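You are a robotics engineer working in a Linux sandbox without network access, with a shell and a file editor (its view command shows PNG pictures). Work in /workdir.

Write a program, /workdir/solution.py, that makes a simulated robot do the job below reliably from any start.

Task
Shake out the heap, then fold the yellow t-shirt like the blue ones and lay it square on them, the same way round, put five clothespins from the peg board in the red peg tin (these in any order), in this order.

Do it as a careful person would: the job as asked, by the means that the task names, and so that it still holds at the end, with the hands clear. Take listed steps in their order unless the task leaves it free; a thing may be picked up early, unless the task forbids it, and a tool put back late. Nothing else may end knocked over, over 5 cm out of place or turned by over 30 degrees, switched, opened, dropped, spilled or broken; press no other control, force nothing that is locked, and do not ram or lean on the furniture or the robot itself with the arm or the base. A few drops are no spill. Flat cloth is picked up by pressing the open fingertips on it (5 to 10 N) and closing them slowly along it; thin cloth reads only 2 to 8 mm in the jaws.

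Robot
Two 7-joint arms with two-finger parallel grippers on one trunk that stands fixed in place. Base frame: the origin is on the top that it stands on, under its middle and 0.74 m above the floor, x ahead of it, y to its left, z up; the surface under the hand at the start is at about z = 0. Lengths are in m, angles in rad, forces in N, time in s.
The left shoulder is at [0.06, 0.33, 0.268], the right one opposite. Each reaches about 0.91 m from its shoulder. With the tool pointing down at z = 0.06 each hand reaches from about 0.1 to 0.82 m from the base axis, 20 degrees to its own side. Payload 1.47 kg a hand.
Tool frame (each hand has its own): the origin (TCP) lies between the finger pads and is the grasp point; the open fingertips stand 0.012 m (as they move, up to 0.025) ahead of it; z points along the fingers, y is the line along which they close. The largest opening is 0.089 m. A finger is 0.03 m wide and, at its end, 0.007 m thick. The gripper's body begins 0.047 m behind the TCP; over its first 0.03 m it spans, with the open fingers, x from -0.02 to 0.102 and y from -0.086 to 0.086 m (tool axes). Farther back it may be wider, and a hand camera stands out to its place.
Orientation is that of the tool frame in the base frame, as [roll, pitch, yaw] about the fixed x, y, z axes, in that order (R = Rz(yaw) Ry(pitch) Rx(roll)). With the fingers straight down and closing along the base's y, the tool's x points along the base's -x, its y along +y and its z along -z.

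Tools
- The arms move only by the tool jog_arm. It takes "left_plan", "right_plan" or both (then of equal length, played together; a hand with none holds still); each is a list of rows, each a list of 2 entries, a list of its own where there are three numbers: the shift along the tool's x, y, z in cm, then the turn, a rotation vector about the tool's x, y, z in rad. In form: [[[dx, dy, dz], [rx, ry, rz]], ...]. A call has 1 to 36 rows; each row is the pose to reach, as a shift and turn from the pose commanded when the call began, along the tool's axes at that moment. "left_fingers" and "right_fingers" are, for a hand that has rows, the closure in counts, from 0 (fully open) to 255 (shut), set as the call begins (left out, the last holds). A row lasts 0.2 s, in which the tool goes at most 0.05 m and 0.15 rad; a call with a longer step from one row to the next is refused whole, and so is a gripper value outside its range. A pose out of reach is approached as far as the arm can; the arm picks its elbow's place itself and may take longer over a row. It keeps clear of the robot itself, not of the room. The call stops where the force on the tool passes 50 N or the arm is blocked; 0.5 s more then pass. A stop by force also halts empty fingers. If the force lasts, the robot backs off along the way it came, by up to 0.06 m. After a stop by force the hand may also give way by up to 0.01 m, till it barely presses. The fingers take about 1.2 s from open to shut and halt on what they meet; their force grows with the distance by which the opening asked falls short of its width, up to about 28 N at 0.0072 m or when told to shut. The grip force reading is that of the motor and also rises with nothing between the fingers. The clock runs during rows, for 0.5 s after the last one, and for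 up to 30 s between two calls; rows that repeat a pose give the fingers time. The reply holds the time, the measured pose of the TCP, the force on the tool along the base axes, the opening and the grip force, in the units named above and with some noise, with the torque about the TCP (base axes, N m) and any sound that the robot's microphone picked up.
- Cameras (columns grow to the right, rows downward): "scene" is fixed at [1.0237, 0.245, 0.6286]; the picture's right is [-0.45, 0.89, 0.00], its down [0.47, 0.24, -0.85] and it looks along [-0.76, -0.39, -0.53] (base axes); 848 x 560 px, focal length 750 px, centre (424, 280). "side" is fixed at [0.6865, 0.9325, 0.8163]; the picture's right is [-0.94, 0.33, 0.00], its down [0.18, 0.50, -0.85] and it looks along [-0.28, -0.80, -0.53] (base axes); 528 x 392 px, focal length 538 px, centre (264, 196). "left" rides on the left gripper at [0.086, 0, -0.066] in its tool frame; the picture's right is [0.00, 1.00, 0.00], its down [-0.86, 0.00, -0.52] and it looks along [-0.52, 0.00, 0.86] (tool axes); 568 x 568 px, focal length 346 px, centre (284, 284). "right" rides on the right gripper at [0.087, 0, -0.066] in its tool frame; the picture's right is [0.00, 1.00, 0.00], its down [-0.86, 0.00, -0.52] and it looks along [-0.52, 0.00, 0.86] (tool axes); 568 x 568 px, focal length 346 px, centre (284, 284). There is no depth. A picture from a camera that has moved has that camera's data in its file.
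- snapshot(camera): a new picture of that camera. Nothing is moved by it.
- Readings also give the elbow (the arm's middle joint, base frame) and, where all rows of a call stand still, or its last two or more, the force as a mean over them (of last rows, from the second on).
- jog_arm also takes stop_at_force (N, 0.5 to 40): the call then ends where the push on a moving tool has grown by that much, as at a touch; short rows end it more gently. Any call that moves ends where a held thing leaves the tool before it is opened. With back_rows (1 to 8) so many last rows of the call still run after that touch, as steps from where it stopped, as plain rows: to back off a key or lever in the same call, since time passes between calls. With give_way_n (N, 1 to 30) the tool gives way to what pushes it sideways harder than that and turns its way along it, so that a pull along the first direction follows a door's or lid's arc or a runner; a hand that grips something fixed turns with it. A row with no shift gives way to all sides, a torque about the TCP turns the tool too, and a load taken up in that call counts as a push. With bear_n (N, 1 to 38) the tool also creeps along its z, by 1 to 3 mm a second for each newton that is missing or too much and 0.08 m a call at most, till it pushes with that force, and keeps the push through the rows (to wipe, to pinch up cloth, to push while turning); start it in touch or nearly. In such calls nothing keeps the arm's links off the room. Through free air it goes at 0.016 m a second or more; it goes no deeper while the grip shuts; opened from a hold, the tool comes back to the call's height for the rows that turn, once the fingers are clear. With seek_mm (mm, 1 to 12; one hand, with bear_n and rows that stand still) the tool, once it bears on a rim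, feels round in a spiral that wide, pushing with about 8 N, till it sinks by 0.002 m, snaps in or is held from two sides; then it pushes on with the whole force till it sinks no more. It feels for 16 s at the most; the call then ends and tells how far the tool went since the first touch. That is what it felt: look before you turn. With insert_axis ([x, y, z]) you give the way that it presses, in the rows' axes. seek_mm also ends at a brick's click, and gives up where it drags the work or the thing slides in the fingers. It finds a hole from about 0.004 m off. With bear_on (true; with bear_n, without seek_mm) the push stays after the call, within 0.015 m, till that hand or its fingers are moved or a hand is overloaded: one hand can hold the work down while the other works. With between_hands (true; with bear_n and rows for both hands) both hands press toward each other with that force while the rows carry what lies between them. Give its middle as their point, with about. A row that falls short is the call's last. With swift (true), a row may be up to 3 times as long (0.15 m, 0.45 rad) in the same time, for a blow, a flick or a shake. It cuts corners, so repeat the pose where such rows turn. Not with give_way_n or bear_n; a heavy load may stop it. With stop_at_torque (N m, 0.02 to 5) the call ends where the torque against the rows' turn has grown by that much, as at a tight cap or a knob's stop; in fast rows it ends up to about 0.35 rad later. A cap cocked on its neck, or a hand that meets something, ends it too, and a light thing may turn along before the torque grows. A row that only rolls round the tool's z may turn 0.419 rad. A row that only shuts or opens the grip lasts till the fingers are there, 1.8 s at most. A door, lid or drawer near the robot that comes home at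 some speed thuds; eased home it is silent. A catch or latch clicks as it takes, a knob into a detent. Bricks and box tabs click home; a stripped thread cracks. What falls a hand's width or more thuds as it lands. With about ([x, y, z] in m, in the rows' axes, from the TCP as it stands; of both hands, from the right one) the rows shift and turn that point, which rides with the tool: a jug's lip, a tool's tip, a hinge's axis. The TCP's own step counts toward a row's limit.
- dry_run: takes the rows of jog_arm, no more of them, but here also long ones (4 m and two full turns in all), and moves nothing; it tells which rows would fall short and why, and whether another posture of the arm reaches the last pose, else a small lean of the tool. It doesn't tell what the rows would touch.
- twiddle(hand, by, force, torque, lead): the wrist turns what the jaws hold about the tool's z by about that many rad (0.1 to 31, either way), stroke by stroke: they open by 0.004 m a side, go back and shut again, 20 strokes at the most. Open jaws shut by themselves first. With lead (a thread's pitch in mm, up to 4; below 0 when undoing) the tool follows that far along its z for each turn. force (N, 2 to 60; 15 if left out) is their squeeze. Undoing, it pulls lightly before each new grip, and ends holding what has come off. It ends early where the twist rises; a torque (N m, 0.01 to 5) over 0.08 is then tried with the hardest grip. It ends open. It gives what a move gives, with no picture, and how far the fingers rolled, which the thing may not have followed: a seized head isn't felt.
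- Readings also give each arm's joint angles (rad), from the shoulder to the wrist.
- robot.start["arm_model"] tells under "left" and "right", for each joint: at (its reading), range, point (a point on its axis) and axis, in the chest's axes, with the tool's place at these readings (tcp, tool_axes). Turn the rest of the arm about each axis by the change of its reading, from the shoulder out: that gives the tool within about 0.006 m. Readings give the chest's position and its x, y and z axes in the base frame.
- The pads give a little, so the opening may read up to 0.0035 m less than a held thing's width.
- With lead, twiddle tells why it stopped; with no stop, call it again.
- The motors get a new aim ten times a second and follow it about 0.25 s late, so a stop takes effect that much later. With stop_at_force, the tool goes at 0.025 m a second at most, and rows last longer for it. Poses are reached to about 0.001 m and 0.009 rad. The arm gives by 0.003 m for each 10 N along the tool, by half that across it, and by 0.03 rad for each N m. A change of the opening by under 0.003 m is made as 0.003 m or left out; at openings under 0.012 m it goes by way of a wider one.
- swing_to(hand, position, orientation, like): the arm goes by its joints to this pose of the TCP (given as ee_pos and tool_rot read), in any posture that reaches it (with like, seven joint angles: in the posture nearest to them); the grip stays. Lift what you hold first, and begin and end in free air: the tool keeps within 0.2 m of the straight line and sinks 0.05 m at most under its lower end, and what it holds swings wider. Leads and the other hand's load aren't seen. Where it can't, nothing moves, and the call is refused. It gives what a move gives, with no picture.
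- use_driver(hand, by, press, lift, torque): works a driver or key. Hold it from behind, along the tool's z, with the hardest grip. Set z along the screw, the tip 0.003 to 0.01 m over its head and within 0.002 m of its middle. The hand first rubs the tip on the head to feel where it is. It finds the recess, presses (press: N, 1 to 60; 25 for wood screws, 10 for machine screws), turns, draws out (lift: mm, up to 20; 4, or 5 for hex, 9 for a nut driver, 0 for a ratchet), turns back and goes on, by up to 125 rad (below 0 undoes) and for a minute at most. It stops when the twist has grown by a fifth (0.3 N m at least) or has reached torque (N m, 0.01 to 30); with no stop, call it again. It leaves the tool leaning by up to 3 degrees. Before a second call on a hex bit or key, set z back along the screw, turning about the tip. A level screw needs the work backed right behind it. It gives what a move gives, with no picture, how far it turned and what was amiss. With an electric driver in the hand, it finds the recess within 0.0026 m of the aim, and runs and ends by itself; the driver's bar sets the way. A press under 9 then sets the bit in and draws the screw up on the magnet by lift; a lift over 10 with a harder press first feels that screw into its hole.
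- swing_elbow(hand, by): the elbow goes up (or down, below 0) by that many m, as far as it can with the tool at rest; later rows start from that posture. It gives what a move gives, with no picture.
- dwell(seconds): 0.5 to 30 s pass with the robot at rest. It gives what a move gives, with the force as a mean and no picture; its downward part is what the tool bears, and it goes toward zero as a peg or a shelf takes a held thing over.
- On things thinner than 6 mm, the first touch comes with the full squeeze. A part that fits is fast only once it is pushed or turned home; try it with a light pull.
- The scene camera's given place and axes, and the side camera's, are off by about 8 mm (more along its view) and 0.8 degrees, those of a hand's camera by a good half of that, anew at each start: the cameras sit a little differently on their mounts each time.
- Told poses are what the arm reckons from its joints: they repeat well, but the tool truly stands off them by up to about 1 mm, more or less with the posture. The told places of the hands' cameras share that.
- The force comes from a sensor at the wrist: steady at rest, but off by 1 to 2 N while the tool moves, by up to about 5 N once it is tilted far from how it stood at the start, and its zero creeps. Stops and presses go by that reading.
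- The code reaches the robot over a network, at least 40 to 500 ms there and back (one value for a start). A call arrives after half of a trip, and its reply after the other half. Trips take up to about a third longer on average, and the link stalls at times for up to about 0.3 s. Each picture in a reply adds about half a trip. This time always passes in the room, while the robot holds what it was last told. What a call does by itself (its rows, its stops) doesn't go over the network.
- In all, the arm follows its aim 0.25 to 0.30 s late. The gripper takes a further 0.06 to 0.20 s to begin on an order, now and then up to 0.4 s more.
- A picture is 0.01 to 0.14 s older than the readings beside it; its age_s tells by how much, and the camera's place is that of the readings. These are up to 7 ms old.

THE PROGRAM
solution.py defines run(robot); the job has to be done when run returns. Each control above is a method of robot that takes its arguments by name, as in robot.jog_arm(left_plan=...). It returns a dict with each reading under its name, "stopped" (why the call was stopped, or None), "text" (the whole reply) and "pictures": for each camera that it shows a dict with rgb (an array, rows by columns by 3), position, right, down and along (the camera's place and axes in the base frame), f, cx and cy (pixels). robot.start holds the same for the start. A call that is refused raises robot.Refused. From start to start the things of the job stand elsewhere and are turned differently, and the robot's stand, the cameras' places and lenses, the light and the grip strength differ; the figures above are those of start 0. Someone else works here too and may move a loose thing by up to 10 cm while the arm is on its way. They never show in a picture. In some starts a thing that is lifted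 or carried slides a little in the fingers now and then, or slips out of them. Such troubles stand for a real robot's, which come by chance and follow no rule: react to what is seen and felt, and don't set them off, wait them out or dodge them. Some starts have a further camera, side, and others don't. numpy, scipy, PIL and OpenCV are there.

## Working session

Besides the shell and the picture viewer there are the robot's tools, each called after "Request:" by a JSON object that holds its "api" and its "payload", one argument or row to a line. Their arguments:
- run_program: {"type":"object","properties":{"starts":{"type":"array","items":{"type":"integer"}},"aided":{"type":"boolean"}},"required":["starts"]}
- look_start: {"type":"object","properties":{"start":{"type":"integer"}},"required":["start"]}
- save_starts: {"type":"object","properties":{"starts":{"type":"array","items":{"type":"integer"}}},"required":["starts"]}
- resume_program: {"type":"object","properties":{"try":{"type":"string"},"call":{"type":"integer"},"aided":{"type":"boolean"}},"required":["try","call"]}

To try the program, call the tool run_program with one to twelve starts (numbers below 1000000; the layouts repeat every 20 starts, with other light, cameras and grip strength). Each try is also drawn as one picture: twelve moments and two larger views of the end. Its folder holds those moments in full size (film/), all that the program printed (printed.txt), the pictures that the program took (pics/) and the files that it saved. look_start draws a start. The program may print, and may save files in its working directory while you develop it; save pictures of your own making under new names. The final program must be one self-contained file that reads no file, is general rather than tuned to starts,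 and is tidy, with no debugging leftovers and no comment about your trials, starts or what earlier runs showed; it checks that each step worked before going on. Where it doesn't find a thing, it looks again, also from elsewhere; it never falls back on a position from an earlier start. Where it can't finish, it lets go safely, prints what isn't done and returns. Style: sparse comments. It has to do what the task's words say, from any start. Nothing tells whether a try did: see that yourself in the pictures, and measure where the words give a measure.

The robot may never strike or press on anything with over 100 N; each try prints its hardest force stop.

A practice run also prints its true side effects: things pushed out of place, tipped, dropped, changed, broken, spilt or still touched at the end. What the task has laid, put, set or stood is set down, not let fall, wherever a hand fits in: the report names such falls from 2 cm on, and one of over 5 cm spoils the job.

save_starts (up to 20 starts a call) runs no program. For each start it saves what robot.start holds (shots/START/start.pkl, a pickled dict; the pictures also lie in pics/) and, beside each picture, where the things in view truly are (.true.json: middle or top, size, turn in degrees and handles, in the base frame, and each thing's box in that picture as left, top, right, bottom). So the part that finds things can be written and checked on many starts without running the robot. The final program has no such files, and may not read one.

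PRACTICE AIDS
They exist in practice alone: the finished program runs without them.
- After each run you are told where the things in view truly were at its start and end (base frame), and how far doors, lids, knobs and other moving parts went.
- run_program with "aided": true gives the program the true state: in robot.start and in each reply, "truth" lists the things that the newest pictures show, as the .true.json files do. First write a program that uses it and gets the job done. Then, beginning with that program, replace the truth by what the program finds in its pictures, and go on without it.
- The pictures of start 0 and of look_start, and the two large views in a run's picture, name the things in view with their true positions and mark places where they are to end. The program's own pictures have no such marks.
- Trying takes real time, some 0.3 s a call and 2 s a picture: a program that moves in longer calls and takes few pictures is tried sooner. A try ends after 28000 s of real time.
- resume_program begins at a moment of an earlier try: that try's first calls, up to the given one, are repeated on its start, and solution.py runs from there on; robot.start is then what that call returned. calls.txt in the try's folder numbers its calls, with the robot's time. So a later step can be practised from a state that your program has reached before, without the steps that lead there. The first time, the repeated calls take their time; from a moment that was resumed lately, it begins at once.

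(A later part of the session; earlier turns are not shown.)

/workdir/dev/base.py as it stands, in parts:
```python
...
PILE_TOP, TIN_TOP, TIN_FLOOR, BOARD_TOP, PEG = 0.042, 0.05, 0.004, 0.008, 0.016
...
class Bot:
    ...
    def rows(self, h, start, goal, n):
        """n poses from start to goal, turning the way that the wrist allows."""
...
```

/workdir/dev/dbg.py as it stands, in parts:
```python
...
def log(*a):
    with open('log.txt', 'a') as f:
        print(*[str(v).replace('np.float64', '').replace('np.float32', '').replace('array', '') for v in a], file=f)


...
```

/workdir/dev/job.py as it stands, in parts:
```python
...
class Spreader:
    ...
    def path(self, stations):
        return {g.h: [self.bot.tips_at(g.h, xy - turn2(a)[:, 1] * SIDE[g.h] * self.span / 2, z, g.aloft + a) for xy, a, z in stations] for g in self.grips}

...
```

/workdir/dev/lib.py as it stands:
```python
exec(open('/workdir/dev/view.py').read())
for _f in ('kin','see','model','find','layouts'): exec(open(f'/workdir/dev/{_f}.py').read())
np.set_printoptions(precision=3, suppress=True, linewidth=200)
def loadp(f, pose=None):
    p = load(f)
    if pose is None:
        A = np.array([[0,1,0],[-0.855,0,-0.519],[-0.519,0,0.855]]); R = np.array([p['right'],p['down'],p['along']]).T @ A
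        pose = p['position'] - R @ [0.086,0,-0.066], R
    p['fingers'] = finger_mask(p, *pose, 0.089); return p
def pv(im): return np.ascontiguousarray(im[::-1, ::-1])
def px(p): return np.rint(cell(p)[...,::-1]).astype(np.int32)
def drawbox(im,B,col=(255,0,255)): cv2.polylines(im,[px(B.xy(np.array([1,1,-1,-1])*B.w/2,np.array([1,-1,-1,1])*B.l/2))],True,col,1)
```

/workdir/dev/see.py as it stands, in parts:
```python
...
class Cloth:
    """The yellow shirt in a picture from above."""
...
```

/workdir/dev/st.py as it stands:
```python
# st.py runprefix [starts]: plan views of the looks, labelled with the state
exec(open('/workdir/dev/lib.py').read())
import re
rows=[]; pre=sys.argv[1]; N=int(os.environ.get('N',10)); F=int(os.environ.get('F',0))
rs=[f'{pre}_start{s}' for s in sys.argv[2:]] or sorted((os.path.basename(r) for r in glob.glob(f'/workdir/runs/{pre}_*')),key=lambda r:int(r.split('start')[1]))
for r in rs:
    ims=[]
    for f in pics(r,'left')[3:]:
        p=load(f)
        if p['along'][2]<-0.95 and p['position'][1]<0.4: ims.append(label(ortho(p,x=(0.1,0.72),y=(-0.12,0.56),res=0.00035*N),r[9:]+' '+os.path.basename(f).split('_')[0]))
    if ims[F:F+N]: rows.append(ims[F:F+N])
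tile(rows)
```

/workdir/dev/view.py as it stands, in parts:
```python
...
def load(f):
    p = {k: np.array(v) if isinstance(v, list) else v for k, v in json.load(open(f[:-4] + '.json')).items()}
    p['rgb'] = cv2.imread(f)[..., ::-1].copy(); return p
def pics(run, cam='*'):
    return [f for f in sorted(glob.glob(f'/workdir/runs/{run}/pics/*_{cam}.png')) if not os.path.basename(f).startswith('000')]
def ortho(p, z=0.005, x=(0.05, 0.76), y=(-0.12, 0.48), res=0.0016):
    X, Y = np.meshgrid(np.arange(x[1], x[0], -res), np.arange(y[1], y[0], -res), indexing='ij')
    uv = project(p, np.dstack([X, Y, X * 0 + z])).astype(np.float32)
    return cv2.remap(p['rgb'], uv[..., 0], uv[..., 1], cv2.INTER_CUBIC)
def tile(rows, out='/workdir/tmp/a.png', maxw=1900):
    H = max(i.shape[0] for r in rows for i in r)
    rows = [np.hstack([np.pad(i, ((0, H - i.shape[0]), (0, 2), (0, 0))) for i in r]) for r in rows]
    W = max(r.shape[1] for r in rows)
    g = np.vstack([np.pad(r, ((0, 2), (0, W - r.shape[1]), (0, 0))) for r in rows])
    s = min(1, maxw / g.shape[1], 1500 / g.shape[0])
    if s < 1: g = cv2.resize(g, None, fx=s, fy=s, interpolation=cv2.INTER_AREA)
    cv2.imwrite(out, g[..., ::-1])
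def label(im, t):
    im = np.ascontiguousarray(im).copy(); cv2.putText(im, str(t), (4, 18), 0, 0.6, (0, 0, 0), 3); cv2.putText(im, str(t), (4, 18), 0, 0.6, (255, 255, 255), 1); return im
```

```bash
cd /workdir/dev; cat > lg.sh <<'EOF'
#!/bin/bash
# lg.sh run starts...: short logs
r=$1; shift
for s in "$@"; do echo "== $s"; awk '/^\[/{n=$1} /^(STATE|MISHAP|motif|ready|FOLD|packet|RESULT|REFUSED|peg|PEG|check|redo)/{print n, $0}' /workdir/runs/${r}_start$s/log.txt | sed -E 's/corners.*len/len/; s/hem \(\(.*\)\) len/hem YES len/; s/STATE //; s/flat False //' | cut -c1-${W:-150}; done
EOF
chmod +x lg.sh; ./lg.sh 017 0 2 3 4 5 6 7 8 9 10 11 12; N=12 F=0 python3 st.py 017 2 4 7 8 10 && cp ../tmp/a.png ../tmp/b.png
```

```text
== 0
[13] None score 0.37 area 0.026 hem False len 0.218 up False 
[24] tip score 0.49 area 0.036 hem False len 0.256 up False 
[35] tip score 0.69 area 0.05 hem False len 0.368 up False 
[46] tip score 0.7 area 0.051 hem False len 0.439 up True 
[65] ends score 0.94 area 0.102 hem YES len 0.475 up True 
[76] motif 0.0 yellow 1.0
[83] None flat True score 0.92 area 0.143 hem YES len 0.517 up False 
[83] ready sleeves 0.217 length 0.448 width 0.315 reach 0.653
[83] FOLD
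[134] packet [0.281 0.239] -21.9 size 0.2 0.211 outer 0.215 0.224 fill 0.919 out 0.01 motif 0.0031 
[145] packet [0.262 0.288] 3.2 size 0.203 0.211 outer 0.214 0.224 fill 0.922 out 0.009 motif 0.0031 
[155] packet [0.472 0.521] 10.7 size 0.211 0.21 outer 0.219 0.217 fill 0.931 out 0.005 motif 0.0044 
[155] RESULT off [ 0.013 -0.005] turn 5.5 edges [ 0.002  0.03   0.006 -0.008]
== 2
[13] None score 0.37 area 0.026 hem False len 0.24 up False 
[24] tip score 0.7 area 0.052 hem False len 0.461 up True 
[42] ends score 0.94 area 0.098 hem YES len 0.481 up False 
[53] motif 0.0 yellow 0.12
[60] None flat True score 0.95 area 0.138 hem YES len 0.505 up True 
[71] motif 0.0 yellow 0.59
[78] None flat True score 0.92 area 0.133 hem YES len 0.501 up True 
[89] motif 0.008 yellow 0.2
[96] None flat True score 0.93 area 0.135 hem YES len 0.503 up True 
[106] motif 0.007 yellow 0.29
[113] None flat True score 0.93 area 0.135 hem YES len 0.504 up True 
[124] motif 0.0 yellow 0.23
[131] None flat True score 0.93 area 0.135 hem YES len 0.503 up True 
== 3
[13] None score 0.36 area 0.025 hem False len 0.212 up False 
[24] tip score 0.67 area 0.053 hem False len 0.489 up True 
[40] ends score 0.94 area 0.091 hem None len 0.516 up True 
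[56] sleeves score 0.96 area 0.103 hem YES len 0.509 up False 
[67] motif 0.186 yellow 0.75
[74] None score 0.76 area 0.064 hem YES len 0.375 up True 
[85] motif 0.0 yellow 1.0
[92] None flat True score 0.93 area 0.135 hem YES len 0.498 up False 
[92] ready sleeves 0.197 length 0.421 width 0.313 reach 0.675
[92] FOLD
[141] packet [0.311 0.213] -9.3 size 0.196 0.184 outer 0.202 0.2 fill 0.909 out 0.011 motif 0.0027 
[151] packet [0.276 0.378] -12.1 size 0.198 0.187 outer 0.203 0.202 fill 0.907 out 0.011 motif 0.0027 
[161] packet [0.52  0.538] -12.1 size 0.193 0.198 outer 0.198 0.212 fill 0.922 out 0.009 motif 0.0014 
[161] RESULT off [ 0.009 -0.008] turn 2.5 edges [-0.001  0.015  0.012 -0.017]
== 4
[11] None score 0.42 area 0.029 hem False len 0.25 up False 
[23] tip score 0.79 area 0.065 hem False len 0.411 up False 
[34] tip score 0.83 area 0.071 hem None len 0.457 up False 
[52] sleeves score 0.93 area 0.086 hem None len 0.521 up False 
[63] tip score 0.75 area 0.066 hem False len 0.511 up False 
[79] ends score 0.93 area 0.09 hem None len 0.538 up False 
[94] sleeves score 0.93 area 0.102 hem YES len 0.486 up False 
[105] motif 0.192 yellow 0.72
[109] MISHAP a move fell short
== 5
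[13] None score 0.43 area 0.03 hem False len 0.245 up False 
[24] tip score 0.77 area 0.058 hem False len 0.432 up False 
[42] ends score 0.92 area 0.088 hem None len 0.485 up False 
[59] sleeves score 0.95 area 0.106 hem YES len 0.487 up False 
[69] motif 0.0 yellow 0.4
[76] None flat True score 0.93 area 0.146 hem YES len 0.518 up False 
[76] ready sleeves 0.2 length 0.436 width 0.322 reach 0.696
[76] FOLD
[126] packet [0.326 0.237] -10.4 size 0.191 0.211 outer 0.195 0.224 fill 0.95 out 0.012 motif 0.0042 
[136] packet [0.398 0.214] 32.0 size 0.191 0.211 outer 0.195 0.222 fill 0.952 out 0.01 motif 0.0042 
[146] packet [0.495 0.515] 37.0 size 0.206 0.207 outer 0.219 0.218 fill 0.939 out 0.009 motif 0.0042 
[146] RESULT off [ 0.009 -0.004] turn 5.0 edges [ 0.003  0.029  0.002 -0.009]
== 6
[13] None score 0.42 area 0.03 hem False len 0.242 up False 
[24] tip score 0.75 area 0.065 hem False len 0.488 up True 
[39] ends score 0.92 area 0.101 hem None len 0.498 up True 
[54] sleeves score 0.95 area 0.097 hem YES len 0.485 up False 
[65] motif 0.194 yellow 0.74
[69] MISHAP a move fell short
[72] None score 0.75 area 0.061 hem YES len 0.367 up False 
[82] motif 0.0 yellow 1.0
[89] None flat True score 0.92 area 0.135 hem YES len 0.492 up False 
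[89] ready sleeves 0.186 length 0.424 width 0.316 reach 0.673
[89] FOLD
[138] packet [0.306 0.188] -9.3 size 0.182 0.214 outer 0.186 0.221 fill 0.955 out 0.007 motif 0.0041 
[147] packet [0.438 0.228] 25.0 size 0.184 0.213 outer 0.187 0.221 fill 0.955 out 0.006 motif 0.004 
[157] packet [0.579 0.52 ] 28.5 size 0.19 0.211 outer 0.194 0.222 fill 0.954 out 0.009 motif 0.004 
[157] RESULT off [0.011 0.   ] turn 3.0 edges [-0.007  0.018  0.009  0.003]
== 7
[13] None score 0.35 area 0.024 hem False len 0.228 up False 
[24] tip score 0.51 area 0.037 hem False len 0.312 up False 
[36] tip score 0.65 area 0.046 hem False len 0.405 up False 
[47] tip score 0.65 area 0.047 hem False len 0.364 up False 
[58] tip score 0.76 area 0.061 hem False len 0.406 up False 
[69] tip score 0.84 area 0.073 hem YES len 0.445 up True 
[80] motif 0.0 yellow 0.35
[87] None flat True score 0.86 area 0.128 hem YES len 0.513 up True 
[98] motif 0.0 yellow 0.78
[105] None flat True score 0.89 area 0.13 hem YES len 0.517 up True 
[116] motif 0.0 yellow 0.41
== 8
[13] None score 0.37 area 0.026 hem False len 0.212 up False 
[24] tip score 0.47 area 0.034 hem False len 0.252 up False 
[35] tip score 0.75 area 0.054 hem False len 0.427 up False 
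[51] ends score 0.94 area 0.089 hem None len 0.473 up True 
[65] sleeves score 0.82 area 0.08 hem False len 0.451 up False 
[76] tip score 0.68 area 0.055 hem False len 0.504 up False 
[92] ends score 0.94 area 0.085 hem None len 0.516 up False 
[108] sleeves score 0.93 area 0.095 hem YES len 0.476 up False 
[118] motif 0.181 yellow 0.72
== 9
[11] None score 0.4 area 0.028 hem False len 0.245 up False 
[22] tip score 0.56 area 0.039 hem False len 0.371 up False 
[33] tip score 0.73 area 0.061 hem False len 0.407 up False 
[44] tip score 0.77 area 0.063 hem False len 0.452 up False 
[63] ends score 0.92 area 0.099 hem None len 0.501 up False 
[81] sleeves score 0.95 area 0.101 hem YES len 0.495 up False 
[91] motif 0.0 yellow 0.97
[98] None flat True score 0.88 area 0.132 hem YES len 0.479 up False 
[98] ready sleeves 0.184 length 0.439 width 0.316 reach 0.65
[109] motif 0.0 yellow 1.0
[116] None flat True score 0.95 area 0.143 hem YES len 0.517 up False 
[116] ready sleeves 0.226 length 0.425 width 0.319 reach 0.676
[116] FOLD
[166] packet [0.339 0.166] -11.1 size 0.193 0.208 outer 0.198 0.22 fill 0.952 out 0.008 motif 0.004 
[176] packet [0.36  0.165] 16.7 size 0.194 0.209 outer 0.2 0.22 fill 0.952 out 0.009 motif 0.0038 
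[186] packet [0.507 0.433] 24.7 size 0.18 0.202 outer 0.182 0.216 fill 0.953 out 0.008 motif 0.0039 
[186] RESULT off [ 0.019 -0.006] turn 4.0 edges [-0.023  0.019  0.009 -0.011]
== 10
[11] None score 0.34 area 0.024 hem False len 0.23 up False 
[22] tip score 0.76 area 0.064 hem False len 0.5 up False 
[40] ends score 0.9 area 0.08 hem None len 0.525 up False 
[60] sleeves score 0.95 area 0.1 hem YES len 0.506 up False 
[70] motif 0.178 yellow 0.36
[77] None score 0.79 area 0.065 hem YES len 0.383 up False 
[89] motif 0.0 yellow 0.78
[96] None flat True score 0.92 area 0.142 hem YES len 0.511 up False 
[96] ready sleeves 0.202 length 0.435 width 0.321 reach 0.682
[96] FOLD
== 11
[13] None score 0.4 area 0.028 hem False len 0.244 up False 
[24] tip score 0.75 area 0.058 hem False len 0.471 up True 
[40] ends score 0.94 area 0.1 hem YES len 0.484 up False 
[51] motif 0.2 yellow 0.75
[55] MISHAP a move fell short
[58] None score 0.74 area 0.058 hem YES len 0.368 up False 
[69] motif 0.0 yellow 1.0
[77] None flat True score 0.97 area 0.142 hem YES len 0.51 up False 
[77] ready sleeves 0.24 length 0.417 width 0.316 reach 0.628
[77] FOLD
[128] packet [0.296 0.263] -23.5 size 0.169 0.19 outer 0.17 0.202 fill 0.95 out 0.008 motif 0.0039 
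[138] packet [0.282 0.301] 0.2 size 0.168 0.191 outer 0.171 0.204 fill 0.956 out 0.01 motif 0.0038 
[148] packet [0.502 0.509] 4.7 size 0.17 0.197 outer 0.18 0.207 fill 0.946 out 0.009 motif 0.0038 
[148] RESULT off [ 0.005 -0.007] turn 3.5 edges [-0.01   0.007  0.007 -0.015]
== 12
[11] None score 0.42 area 0.029 hem False len 0.243 up False 
[22] tip score 0.75 area 0.061 hem False len 0.498 up True 
[39] ends score 0.95 area 0.104 hem None len 0.503 up True 
[57] sleeves score 0.95 area 0.102 hem YES len 0.49 up False 
[68] motif 0.189 yellow 0.75
[72] MISHAP a move fell short
[75] None score 0.76 area 0.063 hem YES len 0.374 up False 
[86] motif 0.0 yellow 1.0
[93] None flat True score 0.92 area 0.139 hem YES len 0.5 up False 
[93] ready sleeves 0.193 length 0.43 width 0.319 reach 0.666
[93] FOLD
[143] packet [0.323 0.228] -13.7 size 0.197 0.219 outer 0.205 0.23 fill 0.937 out 0.009 motif 0.0043 
[153] packet [0.279 0.281] -1.0 size 0.197 0.218 outer 0.203 0.228 fill 0.936 out 0.009 motif 0.0043 
[164] packet [0.521 0.494] 2.0 size 0.18 0.211 outer 0.186 0.219 fill 0.955 out 0.007 motif 0.0043 
[164] RESULT off [ 0.009 -0.   ] turn 2.0 edges [-0.007  0.015  0.005 -0.005]
```

View /workdir/tmp/b.png

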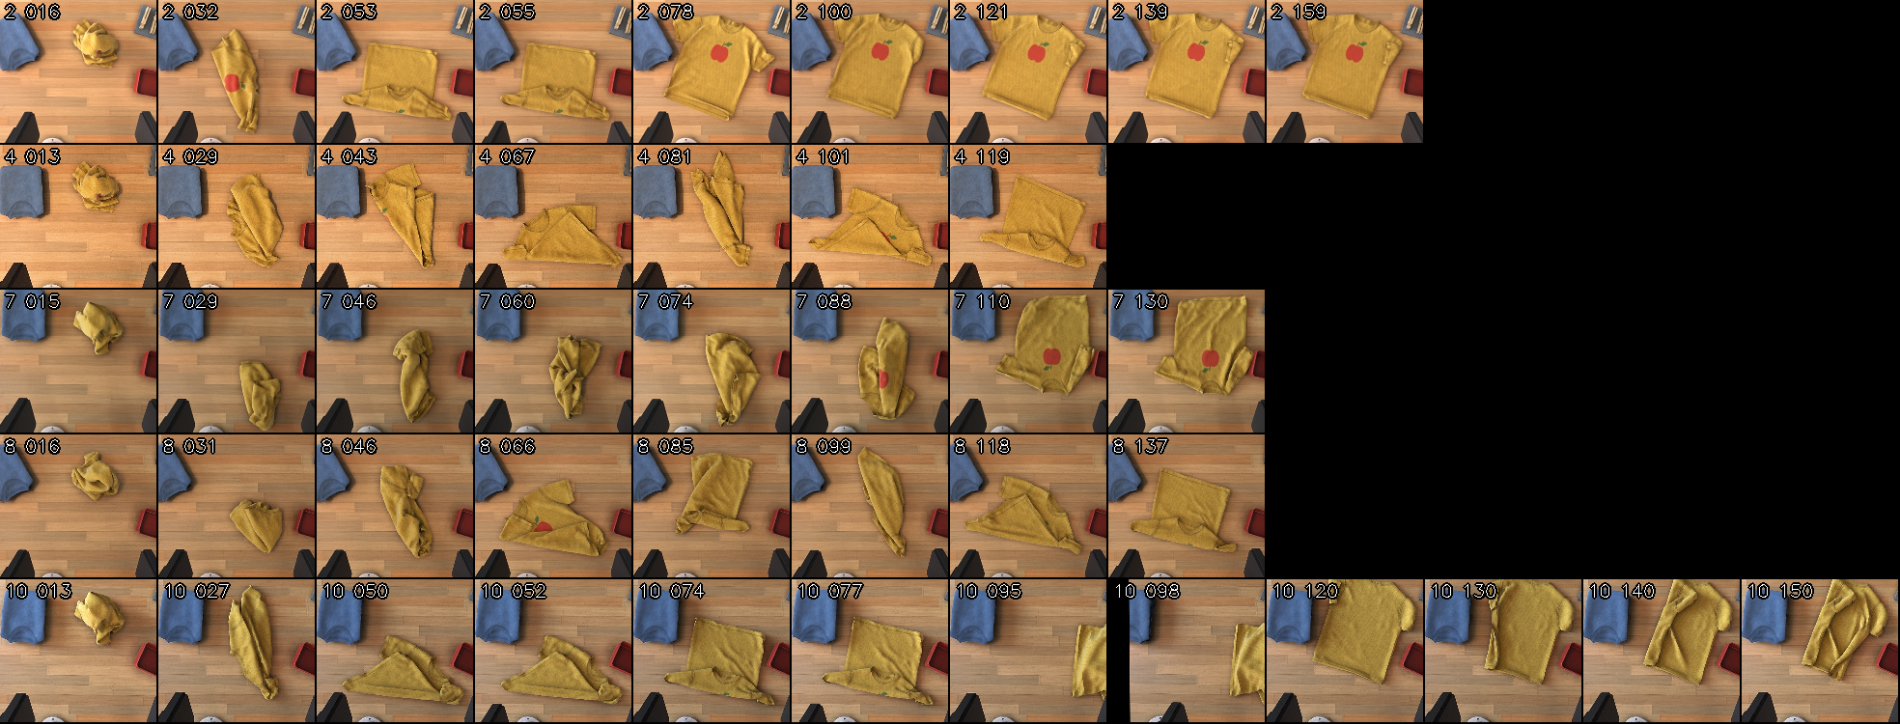

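```bash
cd /workdir/dev && cat > fs.py <<'EOF'
# fs.py run starts: the last N plan views of each try, cropped round the shirt
exec(open('/workdir/dev/lib.py').read())
pre=sys.argv[1]; N=int(os.environ.get('N',8)); E=int(os.environ.get('E',0)); rows=[]
for s in sys.argv[2:]:
    ims=[]
    fs=[f for f in pics(f'{pre}_start{s}','left') if load(f)['along'][2]<-0.95]
    for f in fs[len(fs)-N-E:len(fs)-E]:
        p=loadp(f); c=Cloth(p)
        if not c.found: continue
        big=c.area>0.055; r=0.25 if big else 0.16; z=0.055 if c.centre[1]>0.41 else 0.004 if big else 0.018
        m=Cloth(p,z).centre
        ims.append(label(ortho(p,z,x=(m[0]-r,m[0]+r),y=(m[1]-r,m[1]+r),res=2*r/(1880//N)),s+' '+os.path.basename(f)[:3]))
    rows.append(ims)
tile(rows)
EOF
python3 fs.py 017 0 3 5 6 9 11 12; for s in 4 6 11 12 3; do grep -B6 -A3 -m1 "MISHAP" ../runs/017_start$s/log.txt | cut -c1-260; done; tail -22 ../runs/017_start10/log.txt | cut -c1-230
```

```text
      l p=[0.2301, 0.2611, 0.0832] o=0.0264 F=[-0.3, -0.1, 0.9] q=[-0.045, -0.661, 0.548, 2.978, 0.33, 1.031, 0.035] ez=0.5271
      r p=[0.5235, 0.2246, 0.0792] o=0.0264 F=[-0.4, 0.2, 0.1] q=[-2.164, -1.347, 2.552, 0.372, 0.574, 1.48, -2.25] ez=0.291
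[109] jog_arm real=1594 t=216.5 swift=True left_plan=10 left_fingers=0 right_plan=10 right_fingers=0
      l p=[0.2304, 0.2609, 0.1316] o=0.0887 F=[-0.1, -0.5, 0.4] q=[-0.037, -0.798, 0.482, 2.894, 0.278, 1.248, 0.026] ez=0.5057
      r p=[0.5231, 0.2248, 0.0788] o=0.0887 F=[-0.3, 0.3, -0.4] q=[-2.161, -1.344, 2.553, 0.379, 0.572, 1.477, -2.25] ez=0.2921
      right hand out of reach, approached as far as the arm can: row 1 (row 1: the arm is stretched; short by 0.051 m and 0.0 rad)
MISHAP a move fell short
[110] jog_arm real=1595 t=217.6 left_plan=2 right_plan=2
      l p=[0.2308, 0.2616, 0.1458] o=0.0887 F=[-0.2, 0.0, 0.8] q=[-0.04, -0.824, 0.463, 2.866, 0.264, 1.302, 0.021] ez=0.5019
      r p=[0.5227, 0.2231, 0.0997] o=0.0887 F=[-0.2, 0.2, 0.1] q=[-2.182, -1.333, 2.581, 0.326, 0.543, 1.522, -2.236] ez=0.294
      l p=[0.2412, 0.281, 0.0822] o=0.0263 F=[-0.5, 0.4, -0.6] q=[0.061, -0.576, 0.281, 2.972, 0.131, 0.983, 0.07] ez=0.541
      r p=[0.5141, 0.2478, 0.0792] o=0.0263 F=[-0.4, 0.2, 0.2] q=[0.784, 1.384, 0.806, 0.347, -0.799, 1.461, -1.988] ez=0.287
[69] jog_arm real=1095 t=155.7 swift=True left_plan=10 left_fingers=0 right_plan=10 right_fingers=0
      l p=[0.241, 0.2807, 0.1305] o=0.0888 F=[-0.5, 0.6, -0.9] q=[0.068, -0.724, 0.25, 2.897, 0.12, 1.199, 0.056] ez=0.521
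      r p=[0.5122, 0.2469, 0.1092] o=0.0888 F=[-0.2, -0.1, 0.1] q=[0.789, 1.328, 0.745, 0.354, -0.73, 1.491, -1.995] ez=0.3011
      right hand out of reach, approached as far as the arm can: row 1 (row 1: the arm is stretched; short by 0.02 m and 0.0 rad)
MISHAP a move fell short
[70] jog_arm real=1097 t=157.3 left_plan=2 right_plan=2
      l p=[0.2414, 0.2805, 0.1595] o=0.0888 F=[0.5, 0.1, -0.4] q=[0.068, -0.777, 0.232, 2.838, 0.106, 1.311, 0.051] ez=0.5129
      r p=[0.5105, 0.2442, 0.1336] o=0.0888 F=[-0.1, 0.1, 0.0] q=[0.778, 1.278, 0.731, 0.382, -0.705, 1.513, -1.99] ez=0.315
      l p=[0.237, 0.2619, 0.0801] o=0.0264 F=[0.0, 0.5, -0.6] q=[0.248, -0.56, 0.182, 2.978, 0.072, 0.958, 0.344] ez=0.5442
      r p=[0.5114, 0.264, 0.079] o=0.0261 F=[-0.5, 0.1, -0.2] q=[0.761, 1.302, 0.651, 0.517, -0.653, 1.321, -2.073] ez=0.306
[55] jog_arm real=701 t=101.6 swift=True left_plan=11 left_fingers=0 right_plan=11 right_fingers=0
      l p=[0.2371, 0.2616, 0.1302] o=0.0888 F=[-0.2, 0.5, -0.4] q=[0.251, -0.71, 0.162, 2.899, 0.066, 1.183, 0.333] ez=0.524
      r p=[0.5103, 0.2637, 0.1109] o=0.0885 F=[-0.2, 0.0, 0.0] q=[0.829, 1.326, 0.604, 0.342, -0.6, 1.426, -2.122] ez=0.2969
      right hand out of reach, approached as far as the arm can: row 1 (row 1: the arm is stretched; short by 0.019 m and 0.0 rad)
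MISHAP a move fell short
[56] jog_arm real=702 t=103.0 left_plan=2 right_plan=2
      l p=[0.2372, 0.2619, 0.1602] o=0.0888 F=[0.0, 0.5, -0.4] q=[0.25, -0.757, 0.148, 2.833, 0.058, 1.304, 0.325] ez=0.5168
      r p=[0.5089, 0.2613, 0.1353] o=0.0885 F=[0.0, 0.1, -0.2] q=[0.838, 1.229, 0.4, 0.431, -0.391, 1.405, -2.142] ez=0.3209
      l p=[0.2382, 0.258, 0.0815] o=0.0263 F=[0.1, -0.1, 0.0] q=[0.244, -0.552, 0.197, 2.965, 0.087, 0.963, 0.22] ez=0.545
      r p=[0.5179, 0.2276, 0.0782] o=0.0263 F=[0.1, 0.3, 0.0] q=[0.77, 1.372, 0.742, 0.347, -0.726, 1.51, -2.019] ez=0.2879
[72] jog_arm real=913 t=128.2 swift=True left_plan=10 left_fingers=0 right_plan=10 right_fingers=0
      l p=[0.2374, 0.2583, 0.1299] o=0.0885 F=[-0.1, 0.0, -0.1] q=[0.248, -0.7, 0.175, 2.892, 0.08, 1.182, 0.209] ez=0.526
      r p=[0.5172, 0.2261, 0.1086] o=0.0885 F=[0.4, -0.1, -0.2] q=[0.764, 1.279, 0.604, 0.421, -0.583, 1.506, -2.023] ez=0.311
      right hand out of reach, approached as far as the arm can: row 1 (row 1: the arm is stretched; short by 0.021 m and 0.0 rad)
MISHAP a move fell short
[73] jog_arm real=915 t=129.1 left_plan=2 right_plan=2
      l p=[0.2374, 0.2583, 0.1445] o=0.0885 F=[-0.1, -0.2, -0.2] q=[0.248, -0.73, 0.168, 2.862, 0.075, 1.241, 0.206] ez=0.521
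      r p=[0.5167, 0.2249, 0.1255] o=0.0885 F=[0.2, -0.3, -0.2] q=[0.782, 1.267, 0.56, 0.384, -0.538, 1.536, -2.037] ez=0.3128
      r p=[0.6065, 0.0405, 0.0917] o=0.0461 F=[0.0, -0.5, 0.3] q=[-1.922, -0.988, 2.143, 1.408, 1.002, 1.143, 1.969] ez=0.4059
[135] jog_arm real=1597 t=232.5 left_plan=2 right_plan=2
      l p=[0.736, 0.1566, 0.043] o=0.0454 F=[0.5, 0.2, 0.0] q=[0.271, 1.045, -0.061, 0.977, 0.103, 1.121, 1.436] ez=0.3692
      r p=[0.6075, 0.0401, 0.0416] o=0.0461 F=[0.1, -0.2, 0.5] q=[-1.95, -1.049, 2.211, 1.419, 1.044, 1.059, 1.939] ez=0.387
[136] jog_arm real=1607 t=233.7 bear_n=7.212719906426731 left_plan=3 right_plan=3
      l p=[0.736, 0.1566, 0.0326] o=0.0454 F=[0.7, 0.3, 0.1] q=[0.265, 1.066, -0.058, 0.969, 0.108, 1.114, 1.431] ez=0.3639
      r p=[0.6065, 0.0418, 0.0328] o=0.0461 F=[-0.1, -0.1, 0.8] q=[-1.951, -1.065, 2.22, 1.417, 1.054, 1.047, 1.936] ez=0.3821
[137] jog_arm real=1619 t=235.0 bear_n=7.212719906426731 left_plan=3 right_plan=3
      l p=[0.7363, 0.156, 0.0274] o=0.0461 F=[-0.4, 0.8, 4.5] q=[0.267, 1.079, -0.058, 0.963, 0.108, 1.107, 1.433] ez=0.36
      r p=[0.6074, 0.0426, 0.0268] o=0.0461 F=[-0.2, -0.1, 2.1] q=[-1.957, -1.077, 2.225, 1.41, 1.063, 1.042, 1.934] ez=0.379
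[138] jog_arm real=1636 t=236.8 bear_n=7.212719906426731 left_plan=3 right_plan=3
      l p=[0.7365, 0.1558, 0.0272] o=0.0461 F=[-0.5, 1.1, 7.3] q=[0.269, 1.079, -0.059, 0.962, 0.106, 1.107, 1.435] ez=0.36
      r p=[0.6083, 0.0431, 0.0261] o=0.0448 F=[-1.2, -1.6, 7.1] q=[-1.963, -1.079, 2.229, 1.405, 1.068, 1.044, 1.93] ez=0.3781
[139] jog_arm real=1654 t=238.8 bear_n=7.212719906426731 left_plan=4 left_fingers=255 right_plan=4 right_fingers=255
      l p=[0.7171, 0.1623, 0.0283] o=0.0 F=[1.4, 0.5, 5.6] q=[0.279, 0.962, -0.065, 1.176, 0.106, 1.002, 1.426] ez=0.3931
      r p=[0.5882, 0.0509, 0.0275] o=0.0048 F=[-0.7, -1.1, 8.8] q=[-1.89, -1.049, 2.213, 1.482, 1.075, 1.014, 1.932] ez=0.3869
[140] jog_arm real=1683 t=241.9 left_plan=1 left_fingers=168 right_plan=1 right_fingers=168
      l p=[0.7174, 0.1622, 0.0295] o=0.0301 F=[1.2, -0.1, 2.8] q=[0.276, 0.965, -0.061, 1.166, 0.112, 1.012, 1.422] ez=0.3921
      r p=[0.5887, 0.0506, 0.029] o=0.0304 F=[0.1, -0.5, 1.2] q=[-1.89, -1.047, 2.211, 1.482, 1.073, 1.016, 1.932] ez=0.3869
[141] jog_arm real=1694 t=244.0 left_plan=3 right_plan=3
      l p=[0.7156, 0.165, 0.1523] o=0.0301 F=[0.7, 0.2, 0.0] q=[0.274, 0.82, -0.073, 1.063, 0.103, 1.262, 1.435] ez=0.4301
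      r p=[0.5869, 0.0503, 0.1534] o=0.0304 F=[-0.1, -0.2, 0.3] q=[-1.834, -0.897, 2.054, 1.424, 0.946, 1.227, 2.021] ez=0.432
```

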